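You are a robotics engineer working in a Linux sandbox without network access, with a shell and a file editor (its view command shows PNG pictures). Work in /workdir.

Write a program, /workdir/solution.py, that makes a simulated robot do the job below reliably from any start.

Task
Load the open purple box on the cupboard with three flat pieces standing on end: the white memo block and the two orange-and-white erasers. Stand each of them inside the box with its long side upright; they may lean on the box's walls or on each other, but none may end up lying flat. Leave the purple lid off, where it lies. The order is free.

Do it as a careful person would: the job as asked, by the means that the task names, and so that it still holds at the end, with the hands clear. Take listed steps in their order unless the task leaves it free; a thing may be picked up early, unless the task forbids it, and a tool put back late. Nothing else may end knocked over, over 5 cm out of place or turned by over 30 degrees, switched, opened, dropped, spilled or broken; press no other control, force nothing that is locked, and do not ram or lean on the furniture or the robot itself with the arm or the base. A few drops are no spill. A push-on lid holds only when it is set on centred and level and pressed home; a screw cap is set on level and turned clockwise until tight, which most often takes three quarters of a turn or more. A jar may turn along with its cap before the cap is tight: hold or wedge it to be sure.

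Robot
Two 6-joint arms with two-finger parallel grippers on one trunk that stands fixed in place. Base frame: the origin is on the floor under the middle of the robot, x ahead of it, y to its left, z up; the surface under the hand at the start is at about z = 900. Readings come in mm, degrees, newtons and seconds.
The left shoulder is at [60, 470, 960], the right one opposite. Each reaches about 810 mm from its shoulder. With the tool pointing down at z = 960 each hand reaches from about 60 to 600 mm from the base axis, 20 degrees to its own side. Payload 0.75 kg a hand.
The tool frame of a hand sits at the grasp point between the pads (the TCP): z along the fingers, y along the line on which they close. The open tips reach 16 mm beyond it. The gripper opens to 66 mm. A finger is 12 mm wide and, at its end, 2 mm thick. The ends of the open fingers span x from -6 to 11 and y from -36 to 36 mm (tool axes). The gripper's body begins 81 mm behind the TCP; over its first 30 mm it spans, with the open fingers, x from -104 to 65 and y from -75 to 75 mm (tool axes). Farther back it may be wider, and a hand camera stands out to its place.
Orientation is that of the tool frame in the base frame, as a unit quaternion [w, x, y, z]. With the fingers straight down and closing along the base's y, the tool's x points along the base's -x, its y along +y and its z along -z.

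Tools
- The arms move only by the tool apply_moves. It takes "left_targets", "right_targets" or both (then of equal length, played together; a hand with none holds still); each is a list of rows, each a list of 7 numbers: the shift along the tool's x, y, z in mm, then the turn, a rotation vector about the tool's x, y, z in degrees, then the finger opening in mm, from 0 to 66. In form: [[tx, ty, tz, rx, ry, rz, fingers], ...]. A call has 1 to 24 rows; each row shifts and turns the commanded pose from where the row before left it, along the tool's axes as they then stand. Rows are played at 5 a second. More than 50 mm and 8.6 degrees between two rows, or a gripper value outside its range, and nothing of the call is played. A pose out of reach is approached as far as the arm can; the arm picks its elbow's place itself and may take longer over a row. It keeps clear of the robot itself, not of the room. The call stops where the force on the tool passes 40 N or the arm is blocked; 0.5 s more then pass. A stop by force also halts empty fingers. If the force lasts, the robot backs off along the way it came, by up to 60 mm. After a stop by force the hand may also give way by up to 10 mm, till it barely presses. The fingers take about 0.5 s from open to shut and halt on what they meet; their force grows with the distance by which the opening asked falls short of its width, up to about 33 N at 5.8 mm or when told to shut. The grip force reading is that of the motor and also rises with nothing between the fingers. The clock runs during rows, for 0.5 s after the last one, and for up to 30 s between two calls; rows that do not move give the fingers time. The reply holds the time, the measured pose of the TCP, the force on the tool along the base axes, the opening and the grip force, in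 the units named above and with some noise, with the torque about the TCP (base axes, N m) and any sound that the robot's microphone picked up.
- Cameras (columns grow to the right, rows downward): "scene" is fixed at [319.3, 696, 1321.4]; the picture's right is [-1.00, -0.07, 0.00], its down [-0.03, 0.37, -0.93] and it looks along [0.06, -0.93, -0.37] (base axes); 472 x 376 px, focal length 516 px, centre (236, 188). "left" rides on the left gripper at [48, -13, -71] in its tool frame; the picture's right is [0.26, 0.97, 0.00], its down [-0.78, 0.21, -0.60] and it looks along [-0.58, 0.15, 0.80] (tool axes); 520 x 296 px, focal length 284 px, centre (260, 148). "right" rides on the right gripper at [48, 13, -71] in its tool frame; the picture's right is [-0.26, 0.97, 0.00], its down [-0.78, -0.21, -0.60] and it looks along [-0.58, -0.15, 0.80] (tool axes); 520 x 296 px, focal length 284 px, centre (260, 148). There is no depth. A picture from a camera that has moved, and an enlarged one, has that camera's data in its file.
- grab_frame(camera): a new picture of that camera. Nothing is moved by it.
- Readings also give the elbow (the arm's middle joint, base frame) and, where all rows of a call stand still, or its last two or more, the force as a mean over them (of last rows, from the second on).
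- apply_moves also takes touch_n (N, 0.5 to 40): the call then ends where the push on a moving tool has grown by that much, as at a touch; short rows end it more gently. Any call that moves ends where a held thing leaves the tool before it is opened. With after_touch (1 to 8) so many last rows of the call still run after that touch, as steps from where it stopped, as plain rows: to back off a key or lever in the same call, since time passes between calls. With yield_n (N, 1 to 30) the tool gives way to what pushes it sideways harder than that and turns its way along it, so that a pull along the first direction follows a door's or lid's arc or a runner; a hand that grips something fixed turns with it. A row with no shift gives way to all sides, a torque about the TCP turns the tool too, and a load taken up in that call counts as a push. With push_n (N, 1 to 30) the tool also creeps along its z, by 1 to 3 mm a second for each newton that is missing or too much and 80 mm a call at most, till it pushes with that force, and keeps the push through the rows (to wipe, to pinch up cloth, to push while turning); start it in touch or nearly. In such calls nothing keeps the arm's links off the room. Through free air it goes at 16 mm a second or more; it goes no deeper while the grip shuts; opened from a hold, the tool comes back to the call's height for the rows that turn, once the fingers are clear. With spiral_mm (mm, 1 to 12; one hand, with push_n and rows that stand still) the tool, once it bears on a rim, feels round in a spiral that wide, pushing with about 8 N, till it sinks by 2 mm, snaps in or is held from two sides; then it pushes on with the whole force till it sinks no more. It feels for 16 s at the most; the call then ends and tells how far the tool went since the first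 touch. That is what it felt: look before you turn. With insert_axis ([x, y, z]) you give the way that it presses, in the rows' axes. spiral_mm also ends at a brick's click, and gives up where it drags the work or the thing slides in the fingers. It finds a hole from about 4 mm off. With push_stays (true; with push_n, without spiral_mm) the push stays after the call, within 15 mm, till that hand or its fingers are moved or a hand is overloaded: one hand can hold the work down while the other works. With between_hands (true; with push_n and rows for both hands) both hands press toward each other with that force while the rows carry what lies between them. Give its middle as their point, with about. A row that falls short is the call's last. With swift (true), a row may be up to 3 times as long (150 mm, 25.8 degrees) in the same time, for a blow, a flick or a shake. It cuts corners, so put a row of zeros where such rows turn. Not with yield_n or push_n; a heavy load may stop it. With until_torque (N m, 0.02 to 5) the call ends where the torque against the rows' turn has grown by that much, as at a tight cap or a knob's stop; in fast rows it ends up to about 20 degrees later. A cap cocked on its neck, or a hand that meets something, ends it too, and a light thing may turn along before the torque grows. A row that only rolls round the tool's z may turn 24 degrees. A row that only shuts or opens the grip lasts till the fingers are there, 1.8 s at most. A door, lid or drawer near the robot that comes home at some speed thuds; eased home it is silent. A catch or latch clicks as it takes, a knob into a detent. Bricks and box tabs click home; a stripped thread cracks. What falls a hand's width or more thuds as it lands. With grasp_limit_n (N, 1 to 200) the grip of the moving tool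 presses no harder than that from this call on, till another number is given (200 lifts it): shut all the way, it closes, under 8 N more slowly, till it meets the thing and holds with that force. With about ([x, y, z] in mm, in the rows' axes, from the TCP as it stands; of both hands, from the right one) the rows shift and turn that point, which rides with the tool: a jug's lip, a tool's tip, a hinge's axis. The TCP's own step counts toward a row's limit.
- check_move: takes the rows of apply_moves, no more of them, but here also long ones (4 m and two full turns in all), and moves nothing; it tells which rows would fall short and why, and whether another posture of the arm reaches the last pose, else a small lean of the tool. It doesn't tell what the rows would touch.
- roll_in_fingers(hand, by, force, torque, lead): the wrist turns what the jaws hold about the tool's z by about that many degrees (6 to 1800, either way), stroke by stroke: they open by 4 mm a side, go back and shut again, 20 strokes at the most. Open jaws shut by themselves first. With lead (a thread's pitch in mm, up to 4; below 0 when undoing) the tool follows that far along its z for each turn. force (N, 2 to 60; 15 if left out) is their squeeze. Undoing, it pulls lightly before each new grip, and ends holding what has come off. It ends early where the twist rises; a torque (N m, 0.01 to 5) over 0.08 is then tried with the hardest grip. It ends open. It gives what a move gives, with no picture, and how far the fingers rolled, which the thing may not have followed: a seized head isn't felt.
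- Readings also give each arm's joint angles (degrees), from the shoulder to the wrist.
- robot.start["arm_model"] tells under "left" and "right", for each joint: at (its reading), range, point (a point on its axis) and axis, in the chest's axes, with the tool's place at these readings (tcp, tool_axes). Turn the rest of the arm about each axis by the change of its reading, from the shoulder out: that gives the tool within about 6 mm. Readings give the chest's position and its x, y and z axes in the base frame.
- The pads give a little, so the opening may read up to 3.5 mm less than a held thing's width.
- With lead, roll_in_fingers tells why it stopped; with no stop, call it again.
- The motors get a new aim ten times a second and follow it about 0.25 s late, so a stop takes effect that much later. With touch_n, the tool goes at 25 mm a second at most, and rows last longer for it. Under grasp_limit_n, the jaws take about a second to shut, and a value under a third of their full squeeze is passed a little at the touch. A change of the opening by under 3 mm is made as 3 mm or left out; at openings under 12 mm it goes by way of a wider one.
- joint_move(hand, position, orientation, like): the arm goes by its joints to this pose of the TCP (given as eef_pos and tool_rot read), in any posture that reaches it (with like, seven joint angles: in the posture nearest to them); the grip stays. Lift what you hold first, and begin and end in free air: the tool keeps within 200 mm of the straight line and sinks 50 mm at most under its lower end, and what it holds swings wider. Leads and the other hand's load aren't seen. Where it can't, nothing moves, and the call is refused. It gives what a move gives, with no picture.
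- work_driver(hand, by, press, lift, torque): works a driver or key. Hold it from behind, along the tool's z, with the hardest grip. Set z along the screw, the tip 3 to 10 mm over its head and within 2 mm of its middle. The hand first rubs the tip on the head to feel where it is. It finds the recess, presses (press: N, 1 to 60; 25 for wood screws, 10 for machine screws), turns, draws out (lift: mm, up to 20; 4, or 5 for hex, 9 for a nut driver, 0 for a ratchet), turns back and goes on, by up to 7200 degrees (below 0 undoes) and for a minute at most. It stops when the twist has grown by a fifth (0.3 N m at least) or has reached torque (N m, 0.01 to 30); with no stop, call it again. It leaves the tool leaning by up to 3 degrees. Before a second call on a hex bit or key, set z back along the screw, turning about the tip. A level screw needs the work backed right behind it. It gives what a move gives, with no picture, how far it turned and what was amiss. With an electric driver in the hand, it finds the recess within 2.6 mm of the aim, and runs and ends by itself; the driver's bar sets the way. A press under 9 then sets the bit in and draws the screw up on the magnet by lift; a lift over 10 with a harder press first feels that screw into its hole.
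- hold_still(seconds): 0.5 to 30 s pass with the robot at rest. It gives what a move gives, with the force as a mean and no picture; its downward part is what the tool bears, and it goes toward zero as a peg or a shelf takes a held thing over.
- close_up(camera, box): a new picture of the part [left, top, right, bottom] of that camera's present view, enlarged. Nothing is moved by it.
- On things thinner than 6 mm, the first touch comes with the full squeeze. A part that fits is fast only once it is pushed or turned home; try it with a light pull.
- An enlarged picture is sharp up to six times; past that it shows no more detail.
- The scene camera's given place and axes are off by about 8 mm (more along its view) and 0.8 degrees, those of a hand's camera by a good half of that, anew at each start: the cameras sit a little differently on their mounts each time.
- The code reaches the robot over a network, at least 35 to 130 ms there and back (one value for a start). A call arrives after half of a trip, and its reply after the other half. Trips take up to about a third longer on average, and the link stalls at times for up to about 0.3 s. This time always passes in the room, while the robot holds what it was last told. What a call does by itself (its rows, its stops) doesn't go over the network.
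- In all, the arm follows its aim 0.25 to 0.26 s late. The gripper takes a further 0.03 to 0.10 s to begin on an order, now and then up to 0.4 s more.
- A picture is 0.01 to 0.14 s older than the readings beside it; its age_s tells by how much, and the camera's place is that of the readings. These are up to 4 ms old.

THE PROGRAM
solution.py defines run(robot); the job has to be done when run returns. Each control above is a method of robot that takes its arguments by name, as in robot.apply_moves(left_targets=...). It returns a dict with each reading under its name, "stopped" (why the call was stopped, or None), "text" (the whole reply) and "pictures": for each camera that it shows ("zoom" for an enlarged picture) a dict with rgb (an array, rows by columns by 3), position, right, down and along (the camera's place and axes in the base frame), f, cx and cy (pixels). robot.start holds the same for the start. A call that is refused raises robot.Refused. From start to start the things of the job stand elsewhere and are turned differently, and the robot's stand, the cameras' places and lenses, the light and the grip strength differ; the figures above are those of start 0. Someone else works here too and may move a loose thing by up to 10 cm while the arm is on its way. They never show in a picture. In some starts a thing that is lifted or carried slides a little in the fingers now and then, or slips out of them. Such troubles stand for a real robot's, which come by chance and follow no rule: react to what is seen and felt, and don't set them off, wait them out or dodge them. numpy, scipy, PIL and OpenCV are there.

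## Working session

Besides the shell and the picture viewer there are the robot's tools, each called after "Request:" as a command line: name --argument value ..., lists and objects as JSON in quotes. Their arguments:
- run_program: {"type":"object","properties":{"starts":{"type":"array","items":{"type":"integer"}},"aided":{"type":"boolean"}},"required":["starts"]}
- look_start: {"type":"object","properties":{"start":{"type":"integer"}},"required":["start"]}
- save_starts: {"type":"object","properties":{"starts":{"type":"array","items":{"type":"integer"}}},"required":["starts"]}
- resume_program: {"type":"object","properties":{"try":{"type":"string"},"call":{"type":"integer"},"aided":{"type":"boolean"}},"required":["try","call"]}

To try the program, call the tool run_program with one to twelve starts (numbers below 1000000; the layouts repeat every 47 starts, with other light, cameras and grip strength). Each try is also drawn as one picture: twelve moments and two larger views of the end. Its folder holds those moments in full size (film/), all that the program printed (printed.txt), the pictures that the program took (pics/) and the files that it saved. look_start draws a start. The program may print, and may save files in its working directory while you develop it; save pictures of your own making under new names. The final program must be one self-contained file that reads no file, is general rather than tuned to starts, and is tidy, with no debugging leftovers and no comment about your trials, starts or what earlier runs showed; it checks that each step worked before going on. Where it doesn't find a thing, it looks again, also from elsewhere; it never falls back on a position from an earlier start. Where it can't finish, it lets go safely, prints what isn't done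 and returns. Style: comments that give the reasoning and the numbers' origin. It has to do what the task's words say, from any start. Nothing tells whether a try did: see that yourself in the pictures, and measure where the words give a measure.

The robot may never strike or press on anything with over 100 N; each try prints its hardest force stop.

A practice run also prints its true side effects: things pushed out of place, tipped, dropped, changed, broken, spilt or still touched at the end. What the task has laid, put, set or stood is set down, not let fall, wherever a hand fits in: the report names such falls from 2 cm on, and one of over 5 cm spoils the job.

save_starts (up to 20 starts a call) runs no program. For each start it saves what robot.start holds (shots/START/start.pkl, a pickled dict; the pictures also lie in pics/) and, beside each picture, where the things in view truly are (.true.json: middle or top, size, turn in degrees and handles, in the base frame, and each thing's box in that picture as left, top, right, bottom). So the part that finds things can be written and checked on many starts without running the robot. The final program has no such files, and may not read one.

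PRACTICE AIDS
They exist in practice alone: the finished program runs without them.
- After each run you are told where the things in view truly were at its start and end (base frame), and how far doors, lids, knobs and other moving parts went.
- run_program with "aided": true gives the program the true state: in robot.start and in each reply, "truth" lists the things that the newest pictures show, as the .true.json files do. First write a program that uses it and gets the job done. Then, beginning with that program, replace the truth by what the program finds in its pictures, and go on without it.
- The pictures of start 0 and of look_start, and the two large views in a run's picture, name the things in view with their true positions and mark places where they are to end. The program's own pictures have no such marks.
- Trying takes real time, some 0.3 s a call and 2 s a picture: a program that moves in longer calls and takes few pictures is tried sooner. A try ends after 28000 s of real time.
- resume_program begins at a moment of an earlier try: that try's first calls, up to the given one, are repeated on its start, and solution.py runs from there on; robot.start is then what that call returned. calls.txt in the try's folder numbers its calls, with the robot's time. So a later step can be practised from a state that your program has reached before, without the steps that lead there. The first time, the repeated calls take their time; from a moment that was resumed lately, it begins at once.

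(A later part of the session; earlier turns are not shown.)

View /workdir/runs/060_start948/film.png

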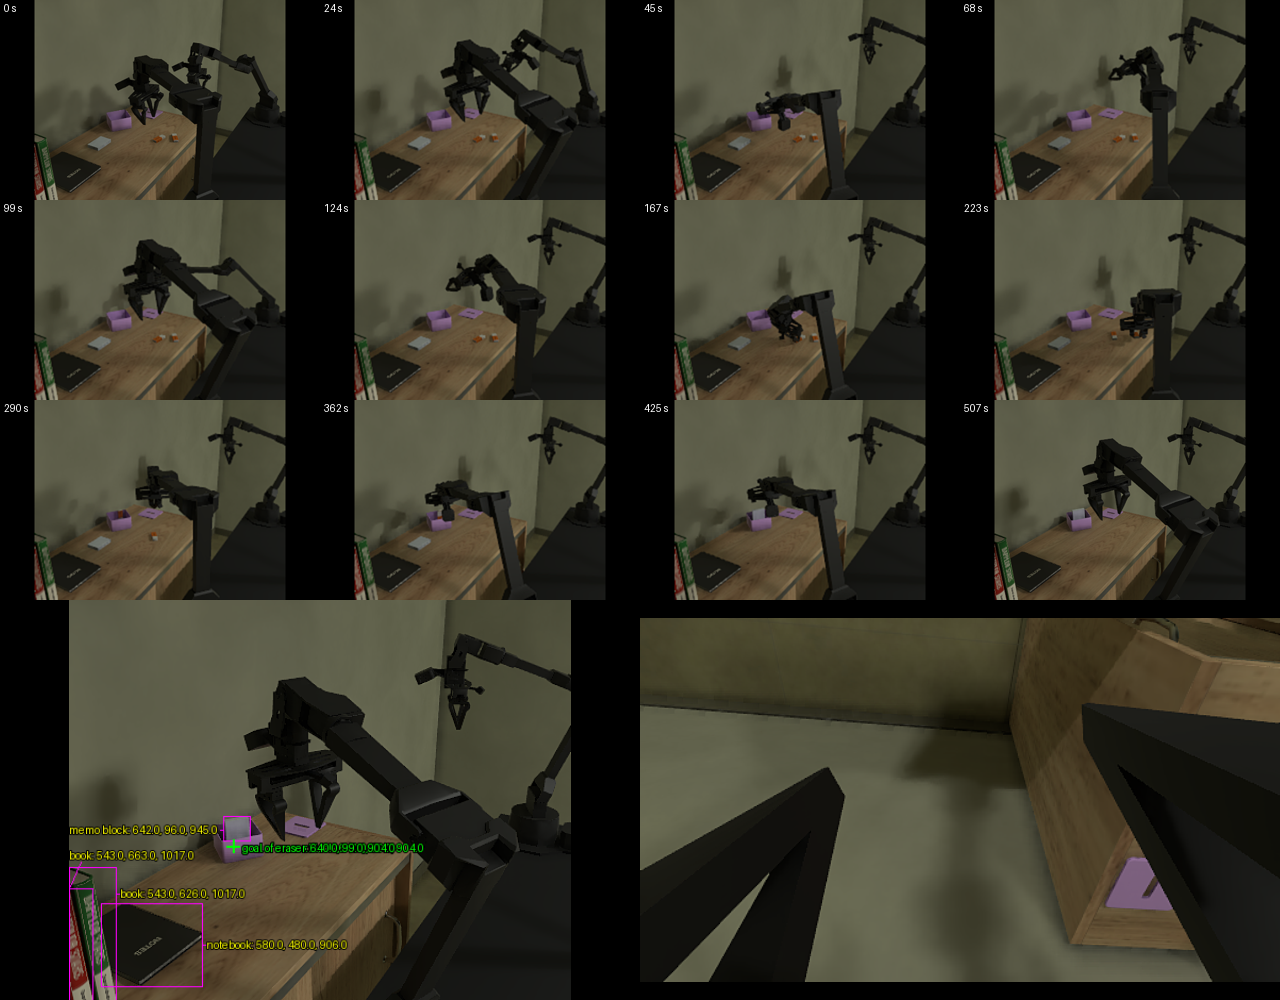

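View /workdir/runs/060_start941/film.png

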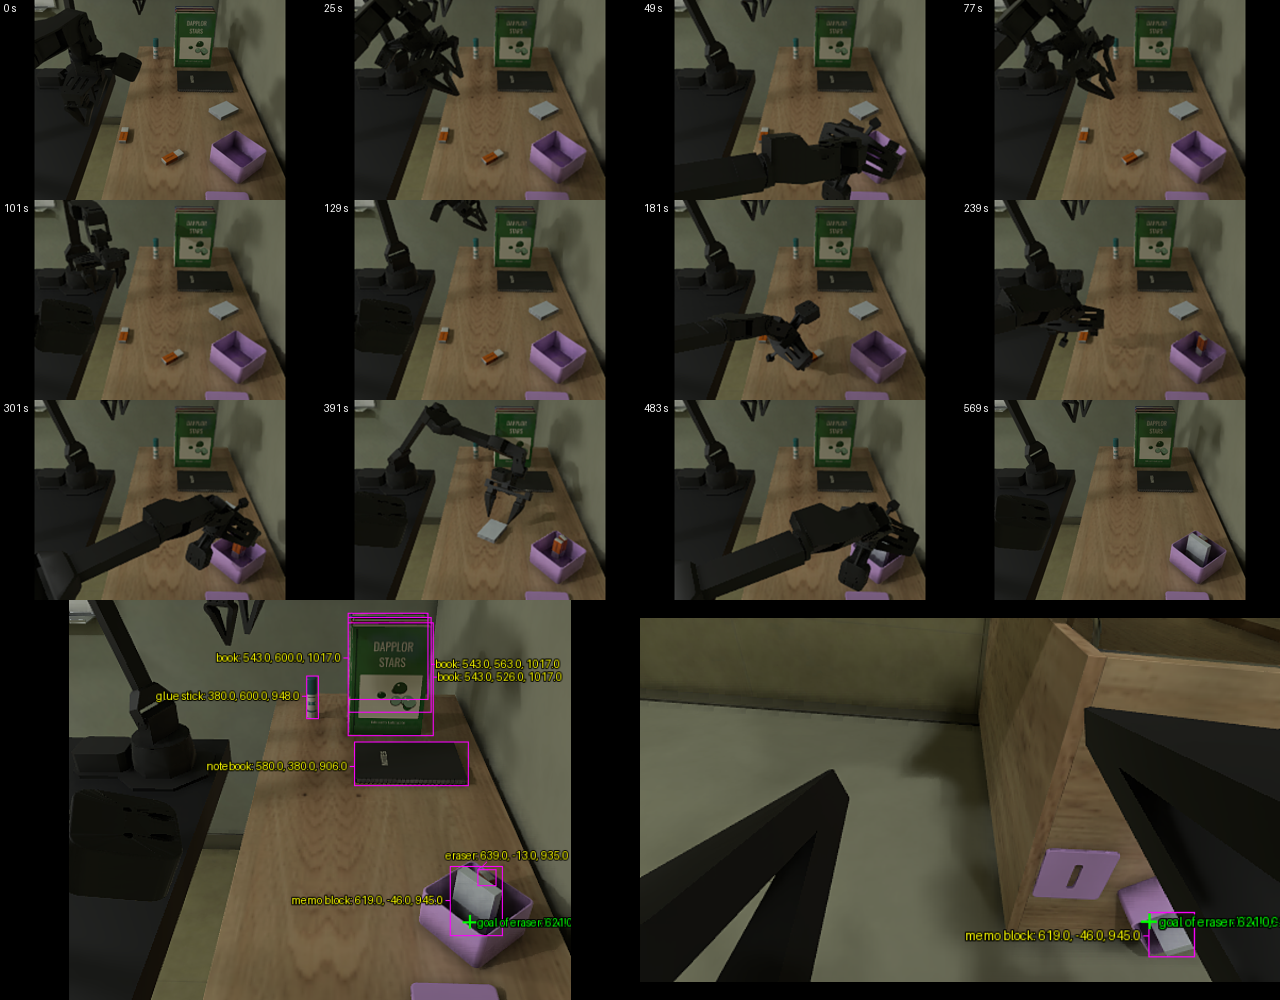

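Request:
run_program --starts '[952,953,955,956,957,958,959,960,961,962,963,964]' --aided false

```text
start 952: the program ran to its end; ended at 478 s after 392 calls; force stops 0; side effects: none; picture: runs/061_start952/film.png
truly, at the start (base frame, mm): memo block middle [633.0, 289.0, 907.0], turned 102.0 degrees; eraser middle [327.0, 211.0, 906.0], turned 91.0 degrees; eraser middle [394.0, 46.0, 906.0], turned -164.0 degrees; slotted lid middle [580.0, 10.0, 904.0], turned 0.0 degrees; slot box middle [633.0, 139.0, 929.0], turned 173.0 degrees
truly, at the end (base frame, mm): memo block middle [630.0, 137.0, 945.0], turned -96.0 degrees; slot box top [632.0, 138.0, 904.0], turned 174.0 degrees; eraser middle [666.0, 124.0, 935.0], turned 137.0 degrees; eraser middle [645.0, 114.0, 935.0], turned -43.0 degrees
truly, parts that move: right cupboard door slides from 0 (shut) to 335 (open) mm: 0 at the start, 0 to 0 on the way, 0 at the end
Trouble: the eraser is no longer where it was.
All three pieces were stood in the box. The last look did not show one eraser.

start 953: the simulator could not run this start; take another

start 955: the program ran to its end; ended at 423 s after 379 calls; force stops 0; side effects: none; picture: runs/061_start955/film.png
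truly, at the start (base frame, mm): memo block middle [533.0, 240.0, 907.0], turned 148.0 degrees; eraser middle [536.0, 143.0, 906.0], turned 27.0 degrees; eraser middle [388.0, -55.0, 906.0], turned 112.0 degrees; slot box middle [590.0, 28.0, 929.0], turned -107.0 degrees; slotted lid middle [580.0, -190.0, 904.0], turned 0.0 degrees; notebook middle [580.0, 380.0, 906.0], turned 90.0 degrees; book middle [543.0, 526.0, 1017.0], turned -90.0 degrees
truly, at the end (base frame, mm): memo block middle [597.0, 23.0, 945.0], turned -108.0 degrees; slot box top [590.0, 28.0, 904.0], turned -107.0 degrees; eraser middle [629.0, 24.0, 935.0], turned 173.0 degrees; eraser middle [615.0, 31.0, 935.0], turned -7.0 degrees; book middle [543.0, 526.0, 1017.0], turned -90.0 degrees; book middle [543.0, 563.0, 1017.0], turned -90.0 degrees; book middle [543.0, 600.0, 1017.0], turned -90.0 degrees; notebook middle [580.0, 380.0, 906.0], turned 90.0 degrees; slotted lid middle [580.0, -190.0, 904.0], turned 0.0 degrees
All three pieces were stood in the box. The last look did not show one eraser.

start 956: the program ran to its end; ended at 372 s after 334 calls; force stops 0; side effects: none; picture: runs/061_start956/film.png
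truly, at the start (base frame, mm): memo block middle [474.0, 80.0, 907.0], turned -68.0 degrees; eraser middle [376.0, -69.0, 906.0], turned -45.0 degrees; eraser middle [553.0, -156.0, 906.0], turned -167.0 degrees; slotted lid middle [580.0, -290.0, 904.0], turned 0.0 degrees; slot box middle [661.0, -133.0, 929.0], turned -167.0 degrees; notebook middle [580.0, 280.0, 906.0], turned 90.0 degrees; book middle [543.0, 426.0, 1017.0], turned -90.0 degrees
truly, at the end (base frame, mm): memo block middle [675.0, -130.0, 945.0], turned 103.0 degrees; eraser middle [691.0, -108.0, 935.0], turned -169.0 degrees; eraser middle [700.0, -143.0, 935.0], turned 11.0 degrees; glue stick middle [380.0, 500.0, 948.0], turned 0.0 degrees; book middle [543.0, 426.0, 1017.0], turned -90.0 degrees; book middle [543.0, 463.0, 1017.0], turned -90.0 degrees; book middle [543.0, 500.0, 1017.0], turned -90.0 degrees; notebook middle [580.0, 280.0, 906.0], turned 90.0 degrees; slotted lid middle [580.0, -290.0, 904.0], turned 0.0 degrees
All three pieces were stood in the box.

start 957: the program ran to its end; ended at 400 s after 335 calls; force stops 0; side effects: none; picture: runs/061_start957/film.png
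truly, at the start (base frame, mm): memo block middle [407.0, 183.0, 907.0], turned -78.0 degrees; eraser middle [506.0, 168.0, 906.0], turned 45.0 degrees; eraser middle [398.0, -224.0, 906.0], turned 94.0 degrees; slotted lid middle [580.0, -190.0, 904.0], turned 0.0 degrees; slot box middle [617.0, -23.0, 929.0], turned 148.0 degrees; notebook middle [580.0, 380.0, 906.0], turned 90.0 degrees; book middle [543.0, 526.0, 1017.0], turned -90.0 degrees
truly, at the end (base frame, mm): memo block middle [598.0, -12.0, 945.0], turned 58.0 degrees; eraser middle [616.0, -49.0, 935.0], turned -48.0 degrees; eraser middle [634.0, 9.0, 935.0], turned -48.0 degrees; book middle [543.0, 526.0, 1017.0], turned -90.0 degrees; book middle [543.0, 563.0, 1017.0], turned -90.0 degrees; book middle [543.0, 600.0, 1017.0], turned -90.0 degrees; notebook middle [580.0, 380.0, 906.0], turned 90.0 degrees; slotted lid middle [580.0, -190.0, 904.0], turned 0.0 degrees
All three pieces were stood in the box.

start 958: the program ran to its end; ended at 751 s after 687 calls; force stops 0; side effects: none; picture: runs/061_start958/film.png
truly, at the start (base frame, mm): memo block middle [402.0, 85.0, 907.0], turned -93.0 degrees; eraser middle [513.0, 149.0, 906.0], turned -23.0 degrees; eraser middle [385.0, -143.0, 906.0], turned -149.0 degrees; slotted lid middle [580.0, -240.0, 904.0], turned 0.0 degrees; notebook middle [580.0, 330.0, 906.0], turned 90.0 degrees; slot box middle [681.0, -62.0, 929.0], turned 61.0 degrees
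truly, at the end (base frame, mm): memo block middle [674.0, -82.0, 945.0], turned 151.0 degrees; eraser middle [686.0, -39.0, 935.0], turned -40.0 degrees; eraser middle [702.0, -71.0, 935.0], turned -40.0 degrees; book middle [543.0, 476.0, 1017.0], turned -90.0 degrees; book middle [543.0, 513.0, 1017.0], turned -90.0 degrees; book middle [543.0, 550.0, 1017.0], turned -90.0 degrees; notebook middle [580.0, 330.0, 906.0], turned 90.0 degrees; slotted lid middle [580.0, -240.0, 904.0], turned 0.0 degrees
truly, parts that move: right cupboard door slides from 0 (shut) to 335 (open) mm: 0 at the start, 0 to 0 on the way, 0 at the end
Trouble: the right arm stopped in row 4 (right hand): the held thing left the tool; the commanded pose is now the measured one.
Trouble: the eraser is not quite where it was.
Trouble: the left arm stopped in row 7 (left hand): the held thing left the tool; the commanded pose is now the measured one.
Trouble: the right arm stopped in row 6 (right hand): the held thing left the tool; the commanded pose is now the measured one.
Trouble: the right arm stopped in row 1 (right hand): the held thing left the tool; the commanded pose is now the measured one.
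All three pieces were stood in the box.

start 959: the program ran to its end; ended at 526 s after 429 calls; force stops 0; side effects: none; picture: runs/061_start959/film.png
truly, at the start (base frame, mm): memo block middle [646.0, 206.0, 907.0], turned -45.0 degrees; eraser middle [339.0, 197.0, 906.0], turned -63.0 degrees; eraser middle [341.0, 58.0, 906.0], turned 118.0 degrees; slot box middle [491.0, 78.0, 929.0], turned -1.0 degrees; slotted lid middle [580.0, -90.0, 904.0], turned 0.0 degrees; notebook middle [580.0, 480.0, 906.0], turned 90.0 degrees; book middle [543.0, 626.0, 1017.0], turned -90.0 degrees
truly, at the end (base frame, mm): memo block middle [490.0, 52.0, 945.0], turned -1.0 degrees; slot box top [491.0, 78.0, 904.0], turned -1.0 degrees; eraser middle [481.0, 39.0, 935.0], turned 107.0 degrees; eraser middle [527.0, 93.0, 935.0], turned -73.0 degrees; notebook middle [580.0, 480.0, 906.0], turned 90.0 degrees; slot box middle [491.0, 78.0, 929.0], turned -1.0 degrees
truly, parts that move: right cupboard door slides from 0 (shut) to 335 (open) mm: 0 at the start, 0 to 0 on the way, 0 at the end
Trouble: the eraser is no longer where it was.
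All three pieces were stood in the box.

start 960: the program ran to its end; ended at 508 s after 432 calls; force stops 0; side effects: none; picture: runs/061_start960/film.png
truly, at the start (base frame, mm): memo block middle [592.0, 258.0, 907.0], turned 93.0 degrees; slot box top [396.0, 120.0, 904.0], turned 12.0 degrees; eraser middle [379.0, 265.0, 906.0], turned -7.0 degrees; eraser middle [526.0, 55.0, 906.0], turned 134.0 degrees; slot box middle [396.0, 120.0, 929.0], turned 12.0 degrees; slotted lid middle [580.0, -90.0, 904.0], turned 0.0 degrees; notebook middle [580.0, 480.0, 906.0], turned 90.0 degrees; book middle [543.0, 626.0, 1017.0], turned -90.0 degrees
truly, at the end (base frame, mm): memo block middle [393.0, 117.0, 945.0], turned -79.0 degrees; eraser middle [422.0, 87.0, 935.0], turned 159.0 degrees; eraser middle [430.0, 136.0, 935.0], turned -21.0 degrees; slot box middle [397.0, 119.0, 929.0], turned 12.0 degrees; book middle [543.0, 626.0, 1017.0], turned -90.0 degrees
Trouble: the left arm stopped in row 1 (left hand): the held thing left the tool; the commanded pose is now the measured one.
All three pieces were stood in the box.

start 961: the program ran to its end; ended at 599 s after 470 calls; force stops 0; side effects: none; picture: runs/061_start961/film.png
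truly, at the start (base frame, mm): memo block middle [631.0, 312.0, 907.0], turned 101.0 degrees; eraser middle [384.0, 309.0, 906.0], turned 27.0 degrees; eraser middle [380.0, -35.0, 906.0], turned 71.0 degrees; glue stick middle [380.0, 700.0, 948.0], turned 0.0 degrees; book middle [543.0, 700.0, 1017.0], turned -90.0 degrees; book middle [543.0, 663.0, 1017.0], turned -90.0 degrees; book middle [543.0, 626.0, 1017.0], turned -90.0 degrees
truly, at the end (base frame, mm): memo block middle [592.0, 41.0, 945.0], turned -114.0 degrees; slot box top [591.0, 42.0, 904.0], turned -25.0 degrees; eraser middle [600.0, 18.0, 935.0], turned 125.0 degrees; eraser middle [617.0, 9.0, 935.0], turned -55.0 degrees; book middle [543.0, 626.0, 1017.0], turned -90.0 degrees; glue stick middle [380.0, 700.0, 948.0], turned 0.0 degrees; notebook middle [580.0, 480.0, 906.0], turned 90.0 degrees; book middle [543.0, 663.0, 1017.0], turned -90.0 degrees; book middle [543.0, 700.0, 1017.0], turned -90.0 degrees
Trouble: the eraser is no longer where it was.
Trouble: the left arm stopped in row 4 (left hand): the held thing left the tool; the commanded pose is now the measured one.
Trouble: the left arm stopped in row 3 (left hand): the held thing left the tool; the commanded pose is now the measured one.
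All three pieces were stood in the box. The last look did not show one eraser.

start 962: the program ran to its end; ended at 475 s after 410 calls; force stops 0; side effects: none; picture: runs/061_start962/film.png
truly, at the start (base frame, mm): memo block middle [522.0, 185.0, 907.0], turned 113.0 degrees; eraser middle [544.0, 98.0, 906.0], turned -2.0 degrees; eraser middle [381.0, -260.0, 906.0], turned 143.0 degrees; glue stick middle [430.0, 550.0, 948.0], turned 0.0 degrees; book middle [593.0, 550.0, 1017.0], turned -90.0 degrees; slot box middle [546.0, -67.0, 929.0], turned -36.0 degrees; book middle [593.0, 513.0, 1017.0], turned -90.0 degrees; book middle [593.0, 476.0, 1017.0], turned -90.0 degrees; slotted lid middle [630.0, -240.0, 904.0], turned 0.0 degrees
truly, at the end (base frame, mm): memo block middle [550.0, -75.0, 945.0], turned -146.0 degrees; slot box top [545.0, -68.0, 904.0], turned -36.0 degrees; eraser middle [550.0, -95.0, 935.0], turned 173.0 degrees; eraser middle [552.0, -27.0, 935.0], turned -7.0 degrees; glue stick middle [430.0, 550.0, 948.0], turned 0.0 degrees; book middle [593.0, 476.0, 1017.0], turned -90.0 degrees; book middle [593.0, 513.0, 1017.0], turned -90.0 degrees; book middle [593.0, 550.0, 1017.0], turned -90.0 degrees; notebook middle [630.0, 330.0, 906.0], turned 90.0 degrees
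Trouble: the eraser is no longer where it was.
Trouble: the right arm stopped in row 1 (right hand): the held thing left the tool; the commanded pose is now the measured one.
All three pieces were stood in the box.

start 963: the simulator could not run this start; take another

start 964: the program ran to its end; ended at 528 s after 426 calls; force stops 0; side effects: none; picture: runs/061_start964/film.png
truly, at the start (base frame, mm): memo block middle [679.0, 124.0, 907.0], turned -174.0 degrees; slot box top [612.0, -25.0, 904.0], turned -10.0 degrees; eraser middle [526.0, 123.0, 906.0], turned -76.0 degrees; eraser middle [451.0, -133.0, 906.0], turned -74.0 degrees; slotted lid middle [580.0, -190.0, 904.0], turned 0.0 degrees; slot box middle [612.0, -25.0, 929.0], turned -10.0 degrees; notebook middle [580.0, 380.0, 906.0], turned 90.0 degrees
truly, at the end (base frame, mm): memo block middle [608.0, -47.0, 945.0], turned -14.0 degrees; eraser middle [642.0, -29.0, 935.0], turned 138.0 degrees; eraser middle [610.0, 8.0, 935.0], turned -41.0 degrees; book middle [543.0, 526.0, 1017.0], turned -90.0 degrees; book middle [543.0, 563.0, 1017.0], turned -90.0 degrees; notebook middle [580.0, 380.0, 906.0], turned 90.0 degrees; slotted lid middle [580.0, -190.0, 904.0], turned 0.0 degrees
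All three pieces were stood in the box.
```

```bash
cd /workdir; ls -d runs/06*; ls -la runs/060_start950 runs/061_start953 runs/061_start963 2>&1 | head -30
```

```text
runs/060_start940
runs/060_start941
runs/060_start943
runs/060_start944
runs/060_start946
runs/060_start947
runs/060_start948
runs/060_start949
runs/060_start951
runs/061_start952
runs/061_start955
runs/061_start956
runs/061_start957
runs/061_start958
runs/061_start959
runs/061_start960
runs/061_start961
runs/061_start962
runs/061_start964
ls: cannot access 'runs/060_start950': No such file or directory
ls: cannot access 'runs/061_start953': No such file or directory
ls: cannot access 'runs/061_start963': No such file or directory
```

Request:
run_program --starts '[965,966,967,968,969,970,972,973,974,976,977,979]' --aided false

```text
start 965: the program ran to its end; ended at 485 s after 411 calls; force stops 0; side effects: none; picture: runs/062_start965/film.png
truly, at the start (base frame, mm): memo block middle [426.0, -49.0, 907.0], turned 11.0 degrees; eraser middle [345.0, 39.0, 906.0], turned 148.0 degrees; eraser middle [533.0, -158.0, 906.0], turned -152.0 degrees; slotted lid middle [580.0, -290.0, 904.0], turned 0.0 degrees; notebook middle [580.0, 280.0, 906.0], turned 90.0 degrees; slot box middle [669.0, -86.0, 929.0], turned 159.0 degrees; book middle [543.0, 426.0, 1017.0], turned -90.0 degrees; glue stick middle [380.0, 500.0, 948.0], turned 0.0 degrees
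truly, at the end (base frame, mm): memo block middle [660.0, -92.0, 945.0], turned 134.0 degrees; eraser middle [696.0, -98.0, 935.0], turned -158.0 degrees; eraser middle [674.0, -56.0, 935.0], turned 22.0 degrees; glue stick middle [380.0, 500.0, 948.0], turned 0.0 degrees; book middle [543.0, 426.0, 1017.0], turned -90.0 degrees; book middle [543.0, 463.0, 1017.0], turned -90.0 degrees; book middle [543.0, 500.0, 1017.0], turned -90.0 degrees; slotted lid middle [580.0, -290.0, 904.0], turned 0.0 degrees; notebook middle [580.0, 280.0, 906.0], turned 90.0 degrees
Trouble: the eraser is no longer where it was.
All three pieces were stood in the box.

start 966: the program ran to its end; ended at 347 s after 309 calls; force stops 0; side effects: none; picture: runs/062_start966/film.png
truly, at the start (base frame, mm): memo block middle [640.0, 187.0, 907.0], turned 8.0 degrees; eraser middle [479.0, 156.0, 906.0], turned 111.0 degrees; eraser middle [465.0, -161.0, 906.0], turned -76.0 degrees; slot box middle [536.0, 21.0, 929.0], turned -63.0 degrees; notebook middle [630.0, 330.0, 906.0], turned 90.0 degrees; glue stick middle [430.0, 550.0, 948.0], turned 0.0 degrees; book middle [593.0, 476.0, 1017.0], turned -90.0 degrees; slotted lid middle [630.0, -240.0, 904.0], turned 0.0 degrees; book middle [593.0, 513.0, 1017.0], turned -90.0 degrees
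truly, at the end (base frame, mm): memo block middle [535.0, 24.0, 945.0], turned -153.0 degrees; eraser middle [536.0, -18.0, 935.0], turned -38.0 degrees; eraser middle [577.0, 21.0, 935.0], turned -38.0 degrees; glue stick middle [430.0, 550.0, 948.0], turned 0.0 degrees; book middle [593.0, 476.0, 1017.0], turned -90.0 degrees; book middle [593.0, 513.0, 1017.0], turned -90.0 degrees; book middle [593.0, 550.0, 1017.0], turned -90.0 degrees
All three pieces were stood in the box.

start 967: the program ran to its end; ended at 545 s after 483 calls; force stops 0; side effects: none; picture: runs/062_start967/film.png
truly, at the start (base frame, mm): memo block middle [420.0, 262.0, 907.0], turned 21.0 degrees; eraser middle [460.0, 70.0, 906.0], turned -42.0 degrees; eraser middle [463.0, -108.0, 906.0], turned -133.0 degrees; slotted lid middle [580.0, -90.0, 904.0], turned 0.0 degrees; notebook middle [580.0, 480.0, 906.0], turned 90.0 degrees; slot box middle [669.0, 79.0, 929.0], turned 66.0 degrees; book middle [543.0, 626.0, 1017.0], turned -90.0 degrees
truly, at the end (base frame, mm): memo block middle [671.0, 77.0, 945.0], turned 66.0 degrees; slot box top [669.0, 79.0, 904.0], turned 66.0 degrees; eraser middle [706.0, 74.0, 935.0], turned 174.0 degrees; eraser middle [690.0, 80.0, 935.0], turned 174.0 degrees; book middle [543.0, 626.0, 1017.0], turned -90.0 degrees; glue stick middle [380.0, 700.0, 948.0], turned 0.0 degrees; notebook middle [580.0, 480.0, 906.0], turned 90.0 degrees; book middle [543.0, 663.0, 1017.0], turned -90.0 degrees; book middle [543.0, 700.0, 1017.0], turned -90.0 degrees
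Trouble: the eraser is no longer where it was.
All three pieces were stood in the box. The last look did not show one eraser.

start 968: the simulator could not run this start; take another

start 969: the program ran to its end; ended at 453 s after 403 calls; force stops 0; side effects: none; picture: runs/062_start969/film.png
truly, at the start (base frame, mm): memo block middle [634.0, 289.0, 907.0], turned 158.0 degrees; eraser middle [317.0, 209.0, 906.0], turned -71.0 degrees; eraser middle [402.0, 12.0, 906.0], turned -59.0 degrees; book middle [543.0, 576.0, 1017.0], turned -90.0 degrees; notebook middle [580.0, 430.0, 906.0], turned 90.0 degrees; glue stick middle [380.0, 650.0, 948.0], turned 0.0 degrees; book middle [543.0, 613.0, 1017.0], turned -90.0 degrees; slot box middle [593.0, 93.0, 929.0], turned 149.0 degrees
truly, at the end (base frame, mm): memo block middle [596.0, 90.0, 945.0], turned -111.0 degrees; slot box top [593.0, 93.0, 904.0], turned 149.0 degrees; eraser middle [615.0, 94.0, 935.0], turned 173.0 degrees; eraser middle [634.0, 89.0, 935.0], turned 173.0 degrees; notebook middle [580.0, 430.0, 906.0], turned 90.0 degrees
truly, parts that move: right cupboard door slides from 0 (shut) to 335 (open) mm: 0 at the start, 0 to 0 on the way, 0 at the end
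All three pieces were stood in the box.

start 970: the program ran to its end; ended at 406 s after 374 calls; force stops 0; side effects: none; picture: runs/062_start970/film.png
truly, at the start (base frame, mm): memo block middle [514.0, 180.0, 907.0], turned 178.0 degrees; eraser middle [365.0, 149.0, 906.0], turned 139.0 degrees; eraser middle [372.0, 10.0, 906.0], turned 176.0 degrees; slotted lid middle [580.0, -190.0, 904.0], turned 0.0 degrees; notebook middle [580.0, 380.0, 906.0], turned 90.0 degrees; book middle [543.0, 526.0, 1017.0], turned -90.0 degrees; slot box middle [663.0, 36.0, 929.0], turned -55.0 degrees
truly, at the end (base frame, mm): memo block middle [653.0, 48.0, 945.0], turned 35.0 degrees; eraser middle [684.0, 43.0, 935.0], turned 138.0 degrees; eraser middle [649.0, 15.0, 935.0], turned 138.0 degrees; notebook middle [580.0, 380.0, 906.0], turned 90.0 degrees; slotted lid middle [580.0, -190.0, 904.0], turned 0.0 degrees
truly, parts that move: right cupboard door slides from 0 (shut) to 335 (open) mm: 0 at the start, 0 to 0 on the way, 0 at the end
All three pieces were stood in the box.

start 972: the program ran to its end; ended at 445 s after 395 calls; force stops 0; side effects: none; picture: runs/062_start972/film.png
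truly, at the start (base frame, mm): memo block middle [712.0, 212.0, 907.0], turned -128.0 degrees; slot box top [471.0, 173.0, 904.0], turned -10.0 degrees; eraser middle [469.0, 341.0, 906.0], turned 40.0 degrees; eraser middle [402.0, -38.0, 906.0], turned -131.0 degrees; slot box middle [471.0, 173.0, 929.0], turned -10.0 degrees; notebook middle [630.0, 530.0, 906.0], turned 90.0 degrees; slotted lid middle [630.0, -40.0, 904.0], turned 0.0 degrees; book middle [593.0, 676.0, 1017.0], turned -90.0 degrees
truly, at the end (base frame, mm): memo block middle [489.0, 169.0, 945.0], turned 80.0 degrees; slot box top [471.0, 173.0, 904.0], turned -10.0 degrees; eraser middle [509.0, 184.0, 935.0], turned -11.0 degrees; eraser middle [503.0, 149.0, 935.0], turned -11.0 degrees; slot box middle [471.0, 173.0, 929.0], turned -10.0 degrees
All three pieces were stood in the box.

start 973: the simulator could not run this start; take another

start 974: the program ran to its end; ended at 664 s after 563 calls; force stops 0; side effects: none; picture: runs/062_start974/film.png
truly, at the start (base frame, mm): memo block middle [529.0, 238.0, 907.0], turned 146.0 degrees; eraser middle [384.0, 184.0, 906.0], turned 98.0 degrees; eraser middle [368.0, -19.0, 906.0], turned 23.0 degrees; slot box middle [588.0, -62.0, 929.0], turned 11.0 degrees; slotted lid middle [580.0, -190.0, 904.0], turned 0.0 degrees; notebook middle [580.0, 380.0, 906.0], turned 90.0 degrees; book middle [543.0, 526.0, 1017.0], turned -90.0 degrees; glue stick middle [380.0, 600.0, 948.0], turned 0.0 degrees
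truly, at the end (base frame, mm): memo block middle [584.0, -53.0, 945.0], turned -154.0 degrees; slot box top [588.0, -63.0, 904.0], turned 11.0 degrees; eraser middle [593.0, -71.0, 935.0], turned -160.0 degrees; eraser middle [624.0, -65.0, 935.0], turned -160.0 degrees; glue stick middle [380.0, 600.0, 948.0], turned 0.0 degrees; book middle [543.0, 526.0, 1017.0], turned -90.0 degrees; book middle [543.0, 563.0, 1017.0], turned -90.0 degrees; book middle [543.0, 600.0, 1017.0], turned -90.0 degrees; notebook middle [580.0, 380.0, 906.0], turned 90.0 degrees
Trouble: the right arm stopped in row 4 (right hand): the held thing left the tool; the commanded pose is now the measured one.
Trouble: the eraser does not sit in the fingers as it was taken.
Trouble: the eraser does not sit in the fingers as it was taken.
All three pieces were stood in the box.

start 976: the simulator could not run this start; take another

start 977: the program ran to its end; ended at 620 s after 545 calls; force stops 0; side effects: none; picture: runs/062_start977/film.png
truly, at the start (base frame, mm): memo block middle [527.0, 145.0, 907.0], turned -179.0 degrees; eraser middle [405.0, 6.0, 906.0], turned 35.0 degrees; eraser middle [482.0, -77.0, 906.0], turned -27.0 degrees; slot box middle [645.0, -34.0, 929.0], turned -22.0 degrees; notebook middle [630.0, 380.0, 906.0], turned 90.0 degrees; slotted lid middle [630.0, -190.0, 904.0], turned 0.0 degrees
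truly, at the end (base frame, mm): memo block middle [638.0, -40.0, 945.0], turned -31.0 degrees; slot box top [643.0, -34.0, 904.0], turned -21.0 degrees; eraser middle [641.0, -22.0, 935.0], turned 163.0 degrees; eraser middle [668.0, -37.0, 935.0], turned 163.0 degrees; glue stick middle [430.0, 600.0, 948.0], turned 0.0 degrees; book middle [593.0, 526.0, 1017.0], turned -90.0 degrees; book middle [593.0, 563.0, 1017.0], turned -90.0 degrees; book middle [593.0, 600.0, 1017.0], turned -90.0 degrees; notebook middle [630.0, 380.0, 906.0], turned 90.0 degrees
Trouble: the eraser is no longer where it was.
Trouble: the left arm stopped in row 1 (left hand): the held thing left the tool; the commanded pose is now the measured one.
All three pieces were stood in the box. The last look did not show one eraser.

start 979: the program ran to its end; ended at 432 s after 332 calls; force stops 0; side effects: none; picture: runs/062_start979/film.png
truly, at the start (base frame, mm): memo block middle [668.0, 221.0, 907.0], turned -155.0 degrees; slot box top [471.0, 161.0, 904.0], turned 82.0 degrees; eraser middle [413.0, 297.0, 906.0], turned -174.0 degrees; eraser middle [338.0, -90.0, 906.0], turned -42.0 degrees; slot box middle [471.0, 161.0, 929.0], turned 82.0 degrees; slotted lid middle [580.0, -90.0, 904.0], turned 0.0 degrees; notebook middle [580.0, 480.0, 906.0], turned 90.0 degrees; book middle [543.0, 626.0, 1017.0], turned -90.0 degrees
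truly, at the end (base frame, mm): memo block middle [484.0, 186.0, 945.0], turned 151.0 degrees; slot box top [472.0, 161.0, 904.0], turned 81.0 degrees; eraser middle [506.0, 139.0, 935.0], turned 173.0 degrees; eraser middle [459.0, 126.0, 935.0], turned 173.0 degrees; slot box middle [472.0, 161.0, 929.0], turned 81.0 degrees; notebook middle [580.0, 480.0, 906.0], turned 90.0 degrees
Trouble: the eraser is no longer where it was.
All three pieces were stood in the box.
```

Request:
run_program --starts '[942,945,954,971,975,978,980,981,982,983,984,985]' --aided false

```text
start 942: the program ran to its end; ended at 627 s after 569 calls; force stops 0; side effects: none; picture: runs/063_start942/film.png
truly, at the start (base frame, mm): memo block middle [415.0, 120.0, 907.0], turned 50.0 degrees; eraser middle [395.0, 207.0, 906.0], turned -157.0 degrees; eraser middle [381.0, -186.0, 906.0], turned -67.0 degrees; slotted lid middle [580.0, -190.0, 904.0], turned 0.0 degrees; slot box middle [634.0, -38.0, 929.0], turned 1.0 degrees
truly, at the end (base frame, mm): memo block middle [639.0, -36.0, 945.0], turned 121.0 degrees; eraser middle [667.0, -42.0, 935.0], turned -152.0 degrees; eraser middle [649.0, -10.0, 935.0], turned -152.0 degrees; book middle [543.0, 526.0, 1017.0], turned -90.0 degrees; book middle [543.0, 563.0, 1017.0], turned -90.0 degrees; notebook middle [580.0, 380.0, 906.0], turned 90.0 degrees; slotted lid middle [580.0, -190.0, 904.0], turned 0.0 degrees
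Trouble: the left arm stopped in row 4 (left hand): the held thing left the tool; the commanded pose is now the measured one.
All three pieces were stood in the box.

start 945: the program ran to its end; ended at 430 s after 384 calls; force stops 0; side effects: none; picture: runs/063_start945/film.png
truly, at the start (base frame, mm): memo block middle [625.0, 151.0, 907.0], turned -153.0 degrees; slot box top [407.0, -21.0, 904.0], turned -58.0 degrees; eraser middle [357.0, 126.0, 906.0], turned 9.0 degrees; eraser middle [349.0, -179.0, 906.0], turned -93.0 degrees; glue stick middle [380.0, 600.0, 948.0], turned 0.0 degrees; slot box middle [407.0, -21.0, 929.0], turned -58.0 degrees; book middle [543.0, 600.0, 1017.0], turned -90.0 degrees; book middle [543.0, 563.0, 1017.0], turned -90.0 degrees; book middle [544.0, 529.0, 1017.0], turned -90.0 degrees; slotted lid middle [580.0, -190.0, 904.0], turned 0.0 degrees
truly, at the end (base frame, mm): memo block middle [409.0, -40.0, 945.0], turned 2.0 degrees; slot box top [407.0, -22.0, 904.0], turned -58.0 degrees; eraser middle [413.0, -61.0, 935.0], turned 124.0 degrees; eraser middle [442.0, -11.0, 935.0], turned -56.0 degrees; glue stick middle [380.0, 600.0, 948.0], turned 0.0 degrees; book middle [544.0, 529.0, 1017.0], turned -90.0 degrees; book middle [543.0, 563.0, 1017.0], turned -90.0 degrees; book middle [543.0, 600.0, 1017.0], turned -90.0 degrees; notebook middle [580.0, 380.0, 906.0], turned 90.0 degrees; slotted lid middle [580.0, -190.0, 904.0], turned 0.0 degrees
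All three pieces were stood in the box.

start 954: the program ran to its end; ended at 515 s after 431 calls; force stops 0; side effects: none; picture: runs/063_start954/film.png
truly, at the start (base frame, mm): memo block middle [612.0, 125.0, 907.0], turned 106.0 degrees; eraser middle [368.0, 93.0, 906.0], turned -168.0 degrees; eraser middle [355.0, -146.0, 906.0], turned -4.0 degrees; notebook middle [580.0, 280.0, 906.0], turned 90.0 degrees; book middle [543.0, 426.0, 1017.0], turned -90.0 degrees; slotted lid middle [580.0, -290.0, 904.0], turned 0.0 degrees; glue stick middle [380.0, 500.0, 948.0], turned 0.0 degrees; book middle [543.0, 463.0, 1017.0], turned -90.0 degrees; slot box middle [617.0, -24.0, 929.0], turned -56.0 degrees
truly, at the end (base frame, mm): memo block middle [612.0, -19.0, 945.0], turned -142.0 degrees; slot box top [618.0, -24.0, 904.0], turned -56.0 degrees; eraser middle [637.0, -23.0, 935.0], turned 25.0 degrees; eraser middle [652.0, -15.0, 935.0], turned -155.0 degrees; book middle [543.0, 426.0, 1017.0], turned -90.0 degrees; book middle [543.0, 463.0, 1017.0], turned -90.0 degrees; book middle [543.0, 500.0, 1017.0], turned -90.0 degrees; notebook middle [580.0, 280.0, 906.0], turned 90.0 degrees; slotted lid middle [580.0, -290.0, 904.0], turned 0.0 degrees
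truly, parts that move: right cupboard door slides from 0 (shut) to 335 (open) mm: 0 at the start, 0 to 0 on the way, 0 at the end
Trouble: the eraser is no longer where it was.
All three pieces were stood in the box. The last look did not show one eraser.

start 971: the program ran to its end; ended at 475 s after 419 calls; force stops 0; side effects: none; picture: runs/063_start971/film.png
truly, at the start (base frame, mm): memo block middle [685.0, 200.0, 907.0], turned 94.0 degrees; eraser middle [454.0, 125.0, 906.0], turned 70.0 degrees; eraser middle [422.0, -159.0, 906.0], turned -54.0 degrees; notebook middle [580.0, 430.0, 906.0], turned 90.0 degrees; slot box middle [631.0, 91.0, 929.0], turned -179.0 degrees; slotted lid middle [580.0, -140.0, 904.0], turned 0.0 degrees; book middle [543.0, 576.0, 1017.0], turned -90.0 degrees; book middle [543.0, 613.0, 1017.0], turned -90.0 degrees
truly, at the end (base frame, mm): memo block middle [632.0, 92.0, 945.0], turned -89.0 degrees; slot box top [631.0, 91.0, 904.0], turned -179.0 degrees; eraser middle [668.0, 102.0, 935.0], turned 22.0 degrees; eraser middle [649.0, 100.0, 935.0], turned -158.0 degrees; book middle [543.0, 576.0, 1017.0], turned -90.0 degrees; notebook middle [580.0, 430.0, 906.0], turned 90.0 degrees
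All three pieces were stood in the box. The last look did not show one eraser.

start 975: the simulator could not run this start; take another

start 978: the program ran to its end; ended at 1088 s after 955 calls; force stops 26, the hardest at 40 N; side effects: none; picture: runs/063_start978/film.png
truly, at the start (base frame, mm): memo block middle [619.0, 254.0, 907.0], turned -180.0 degrees; eraser middle [471.0, 178.0, 906.0], turned -170.0 degrees; eraser middle [443.0, -124.0, 906.0], turned 98.0 degrees; slotted lid middle [580.0, -140.0, 904.0], turned 0.0 degrees; slot box middle [649.0, 13.0, 929.0], turned -90.0 degrees; notebook middle [580.0, 430.0, 906.0], turned 90.0 degrees
truly, at the end (base frame, mm): memo block middle [639.0, 23.0, 945.0], turned 45.0 degrees; slot box top [648.0, 14.0, 904.0], turned -90.0 degrees; eraser middle [647.0, -17.0, 935.0], turned -145.0 degrees; eraser middle [644.0, 6.0, 935.0], turned -145.0 degrees; glue stick middle [380.0, 650.0, 948.0], turned 0.0 degrees; book middle [543.0, 576.0, 1017.0], turned -90.0 degrees; book middle [543.0, 613.0, 1017.0], turned -90.0 degrees; notebook middle [580.0, 430.0, 906.0], turned 90.0 degrees; book middle [543.0, 650.0, 1017.0], turned -90.0 degrees
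Trouble: a pose is out of the left arm's reach.
Trouble: there is no way into the box with the eraser as it is held.
Trouble: there is no way into the box with the eraser as it is held.
Trouble: the left arm stopped in row 1 (left hand): the held thing left the tool; the commanded pose is now the measured one.
Trouble: the left arm stopped in row 4 (left hand): the held thing left the tool; the commanded pose is now the measured one.
All three pieces were stood in the box. The last look did not show one eraser.

start 980: the program ran to its end; ended at 670 s after 583 calls; force stops 0; side effects: none; picture: runs/063_start980/film.png
truly, at the start (base frame, mm): memo block middle [460.0, 166.0, 907.0], turned 68.0 degrees; eraser middle [438.0, 11.0, 906.0], turned -47.0 degrees; eraser middle [431.0, -81.0, 906.0], turned -13.0 degrees; notebook middle [580.0, 330.0, 906.0], turned 90.0 degrees; slotted lid middle [580.0, -240.0, 904.0], turned 0.0 degrees; book middle [543.0, 476.0, 1017.0], turned -90.0 degrees; slot box middle [663.0, -48.0, 929.0], turned -146.0 degrees; book middle [543.0, 513.0, 1017.0], turned -90.0 degrees
truly, at the end (base frame, mm): memo block middle [649.0, -52.0, 945.0], turned 109.0 degrees; slot box top [664.0, -47.0, 904.0], turned -146.0 degrees; eraser middle [687.0, -58.0, 935.0], turned -15.0 degrees; eraser middle [660.0, -24.0, 935.0], turned -16.0 degrees; book middle [543.0, 476.0, 1017.0], turned -90.0 degrees; book middle [543.0, 513.0, 1017.0], turned -90.0 degrees; book middle [543.0, 550.0, 1017.0], turned -90.0 degrees; notebook middle [580.0, 330.0, 906.0], turned 90.0 degrees; slotted lid middle [580.0, -240.0, 904.0], turned 0.0 degrees
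Trouble: the memo block is no longer where it was.
All three pieces were stood in the box. The last look did not show one eraser.

start 981: the program ran to its end; ended at 371 s after 316 calls; force stops 0; side effects: none; picture: runs/063_start981/film.png
truly, at the start (base frame, mm): memo block middle [481.0, 254.0, 907.0], turned -130.0 degrees; eraser middle [440.0, 51.0, 906.0], turned 62.0 degrees; eraser middle [418.0, -128.0, 906.0], turned 136.0 degrees; slot box middle [560.0, 28.0, 929.0], turned -101.0 degrees; slotted lid middle [630.0, -140.0, 904.0], turned 0.0 degrees; notebook middle [630.0, 430.0, 906.0], turned 90.0 degrees
truly, at the end (base frame, mm): memo block middle [561.0, -1.0, 945.0], turned 4.0 degrees; slot box top [560.0, 28.0, 904.0], turned -100.0 degrees; eraser middle [565.0, 60.0, 935.0], turned 156.0 degrees; eraser middle [598.0, 36.0, 935.0], turned -24.0 degrees; notebook middle [630.0, 430.0, 906.0], turned 90.0 degrees
truly, parts that move: right cupboard door slides from 0 (shut) to 335 (open) mm: 0 at the start, 0 to 0 on the way, 0 at the end
All three pieces were stood in the box.

start 982: the program ran to its end; ended at 515 s after 445 calls; force stops 0; side effects: none; picture: runs/063_start982/film.png
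truly, at the start (base frame, mm): memo block middle [412.0, 122.0, 907.0], turned -157.0 degrees; slot box top [481.0, -68.0, 904.0], turned 139.0 degrees; eraser middle [527.0, 119.0, 906.0], turned -5.0 degrees; eraser middle [314.0, -192.0, 906.0], turned 47.0 degrees; slot box middle [481.0, -68.0, 929.0], turned 139.0 degrees; slotted lid middle [580.0, -240.0, 904.0], turned 0.0 degrees; notebook middle [580.0, 330.0, 906.0], turned 90.0 degrees
truly, at the end (base frame, mm): memo block middle [494.0, -83.0, 945.0], turned 44.0 degrees; slot box top [481.0, -68.0, 904.0], turned 139.0 degrees; eraser middle [494.0, -105.0, 935.0], turned 151.0 degrees; eraser middle [494.0, -27.0, 935.0], turned 151.0 degrees; glue stick middle [380.0, 550.0, 948.0], turned 0.0 degrees; book middle [543.0, 476.0, 1017.0], turned -90.0 degrees; book middle [543.0, 513.0, 1017.0], turned -90.0 degrees; book middle [543.0, 550.0, 1017.0], turned -90.0 degrees; notebook middle [580.0, 330.0, 906.0], turned 90.0 degrees; slotted lid middle [580.0, -240.0, 904.0], turned 0.0 degrees
Trouble: the eraser is no longer where it was.
All three pieces were stood in the box. The last look did not show one eraser.

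start 983: the program ran to its end; ended at 720 s after 616 calls; force stops 5, the hardest at 40 N; side effects: none; picture: runs/063_start983/film.png
truly, at the start (base frame, mm): memo block middle [499.0, 209.0, 907.0], turned 147.0 degrees; eraser middle [478.0, 49.0, 906.0], turned -36.0 degrees; eraser middle [428.0, -122.0, 906.0], turned -90.0 degrees; slotted lid middle [630.0, -190.0, 904.0], turned 0.0 degrees; slot box middle [660.0, -56.0, 929.0], turned -65.0 degrees; notebook middle [630.0, 380.0, 906.0], turned 90.0 degrees
truly, at the end (base frame, mm): memo block middle [634.0, -68.0, 945.0], turned -65.0 degrees; eraser middle [646.0, -41.0, 935.0], turned 164.0 degrees; eraser middle [663.0, -27.0, 935.0], turned 164.0 degrees; glue stick middle [430.0, 600.0, 948.0], turned 0.0 degrees; book middle [593.0, 526.0, 1017.0], turned -90.0 degrees; book middle [593.0, 563.0, 1017.0], turned -90.0 degrees; book middle [593.0, 600.0, 1017.0], turned -90.0 degrees; notebook middle [630.0, 380.0, 906.0], turned 90.0 degrees
truly, parts that move: right cupboard door slides from 0 (shut) to 335 (open) mm: 0 at the start, 0 to 0 on the way, 0 at the end
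Trouble: the left arm stopped in row 7 (left hand): the held thing left the tool; the commanded pose is now the measured one.
Trouble: the eraser is no longer where it was.
All three pieces were stood in the box.

start 984: the simulator could not run this start; take another

start 985: the simulator could not run this start; take another
```

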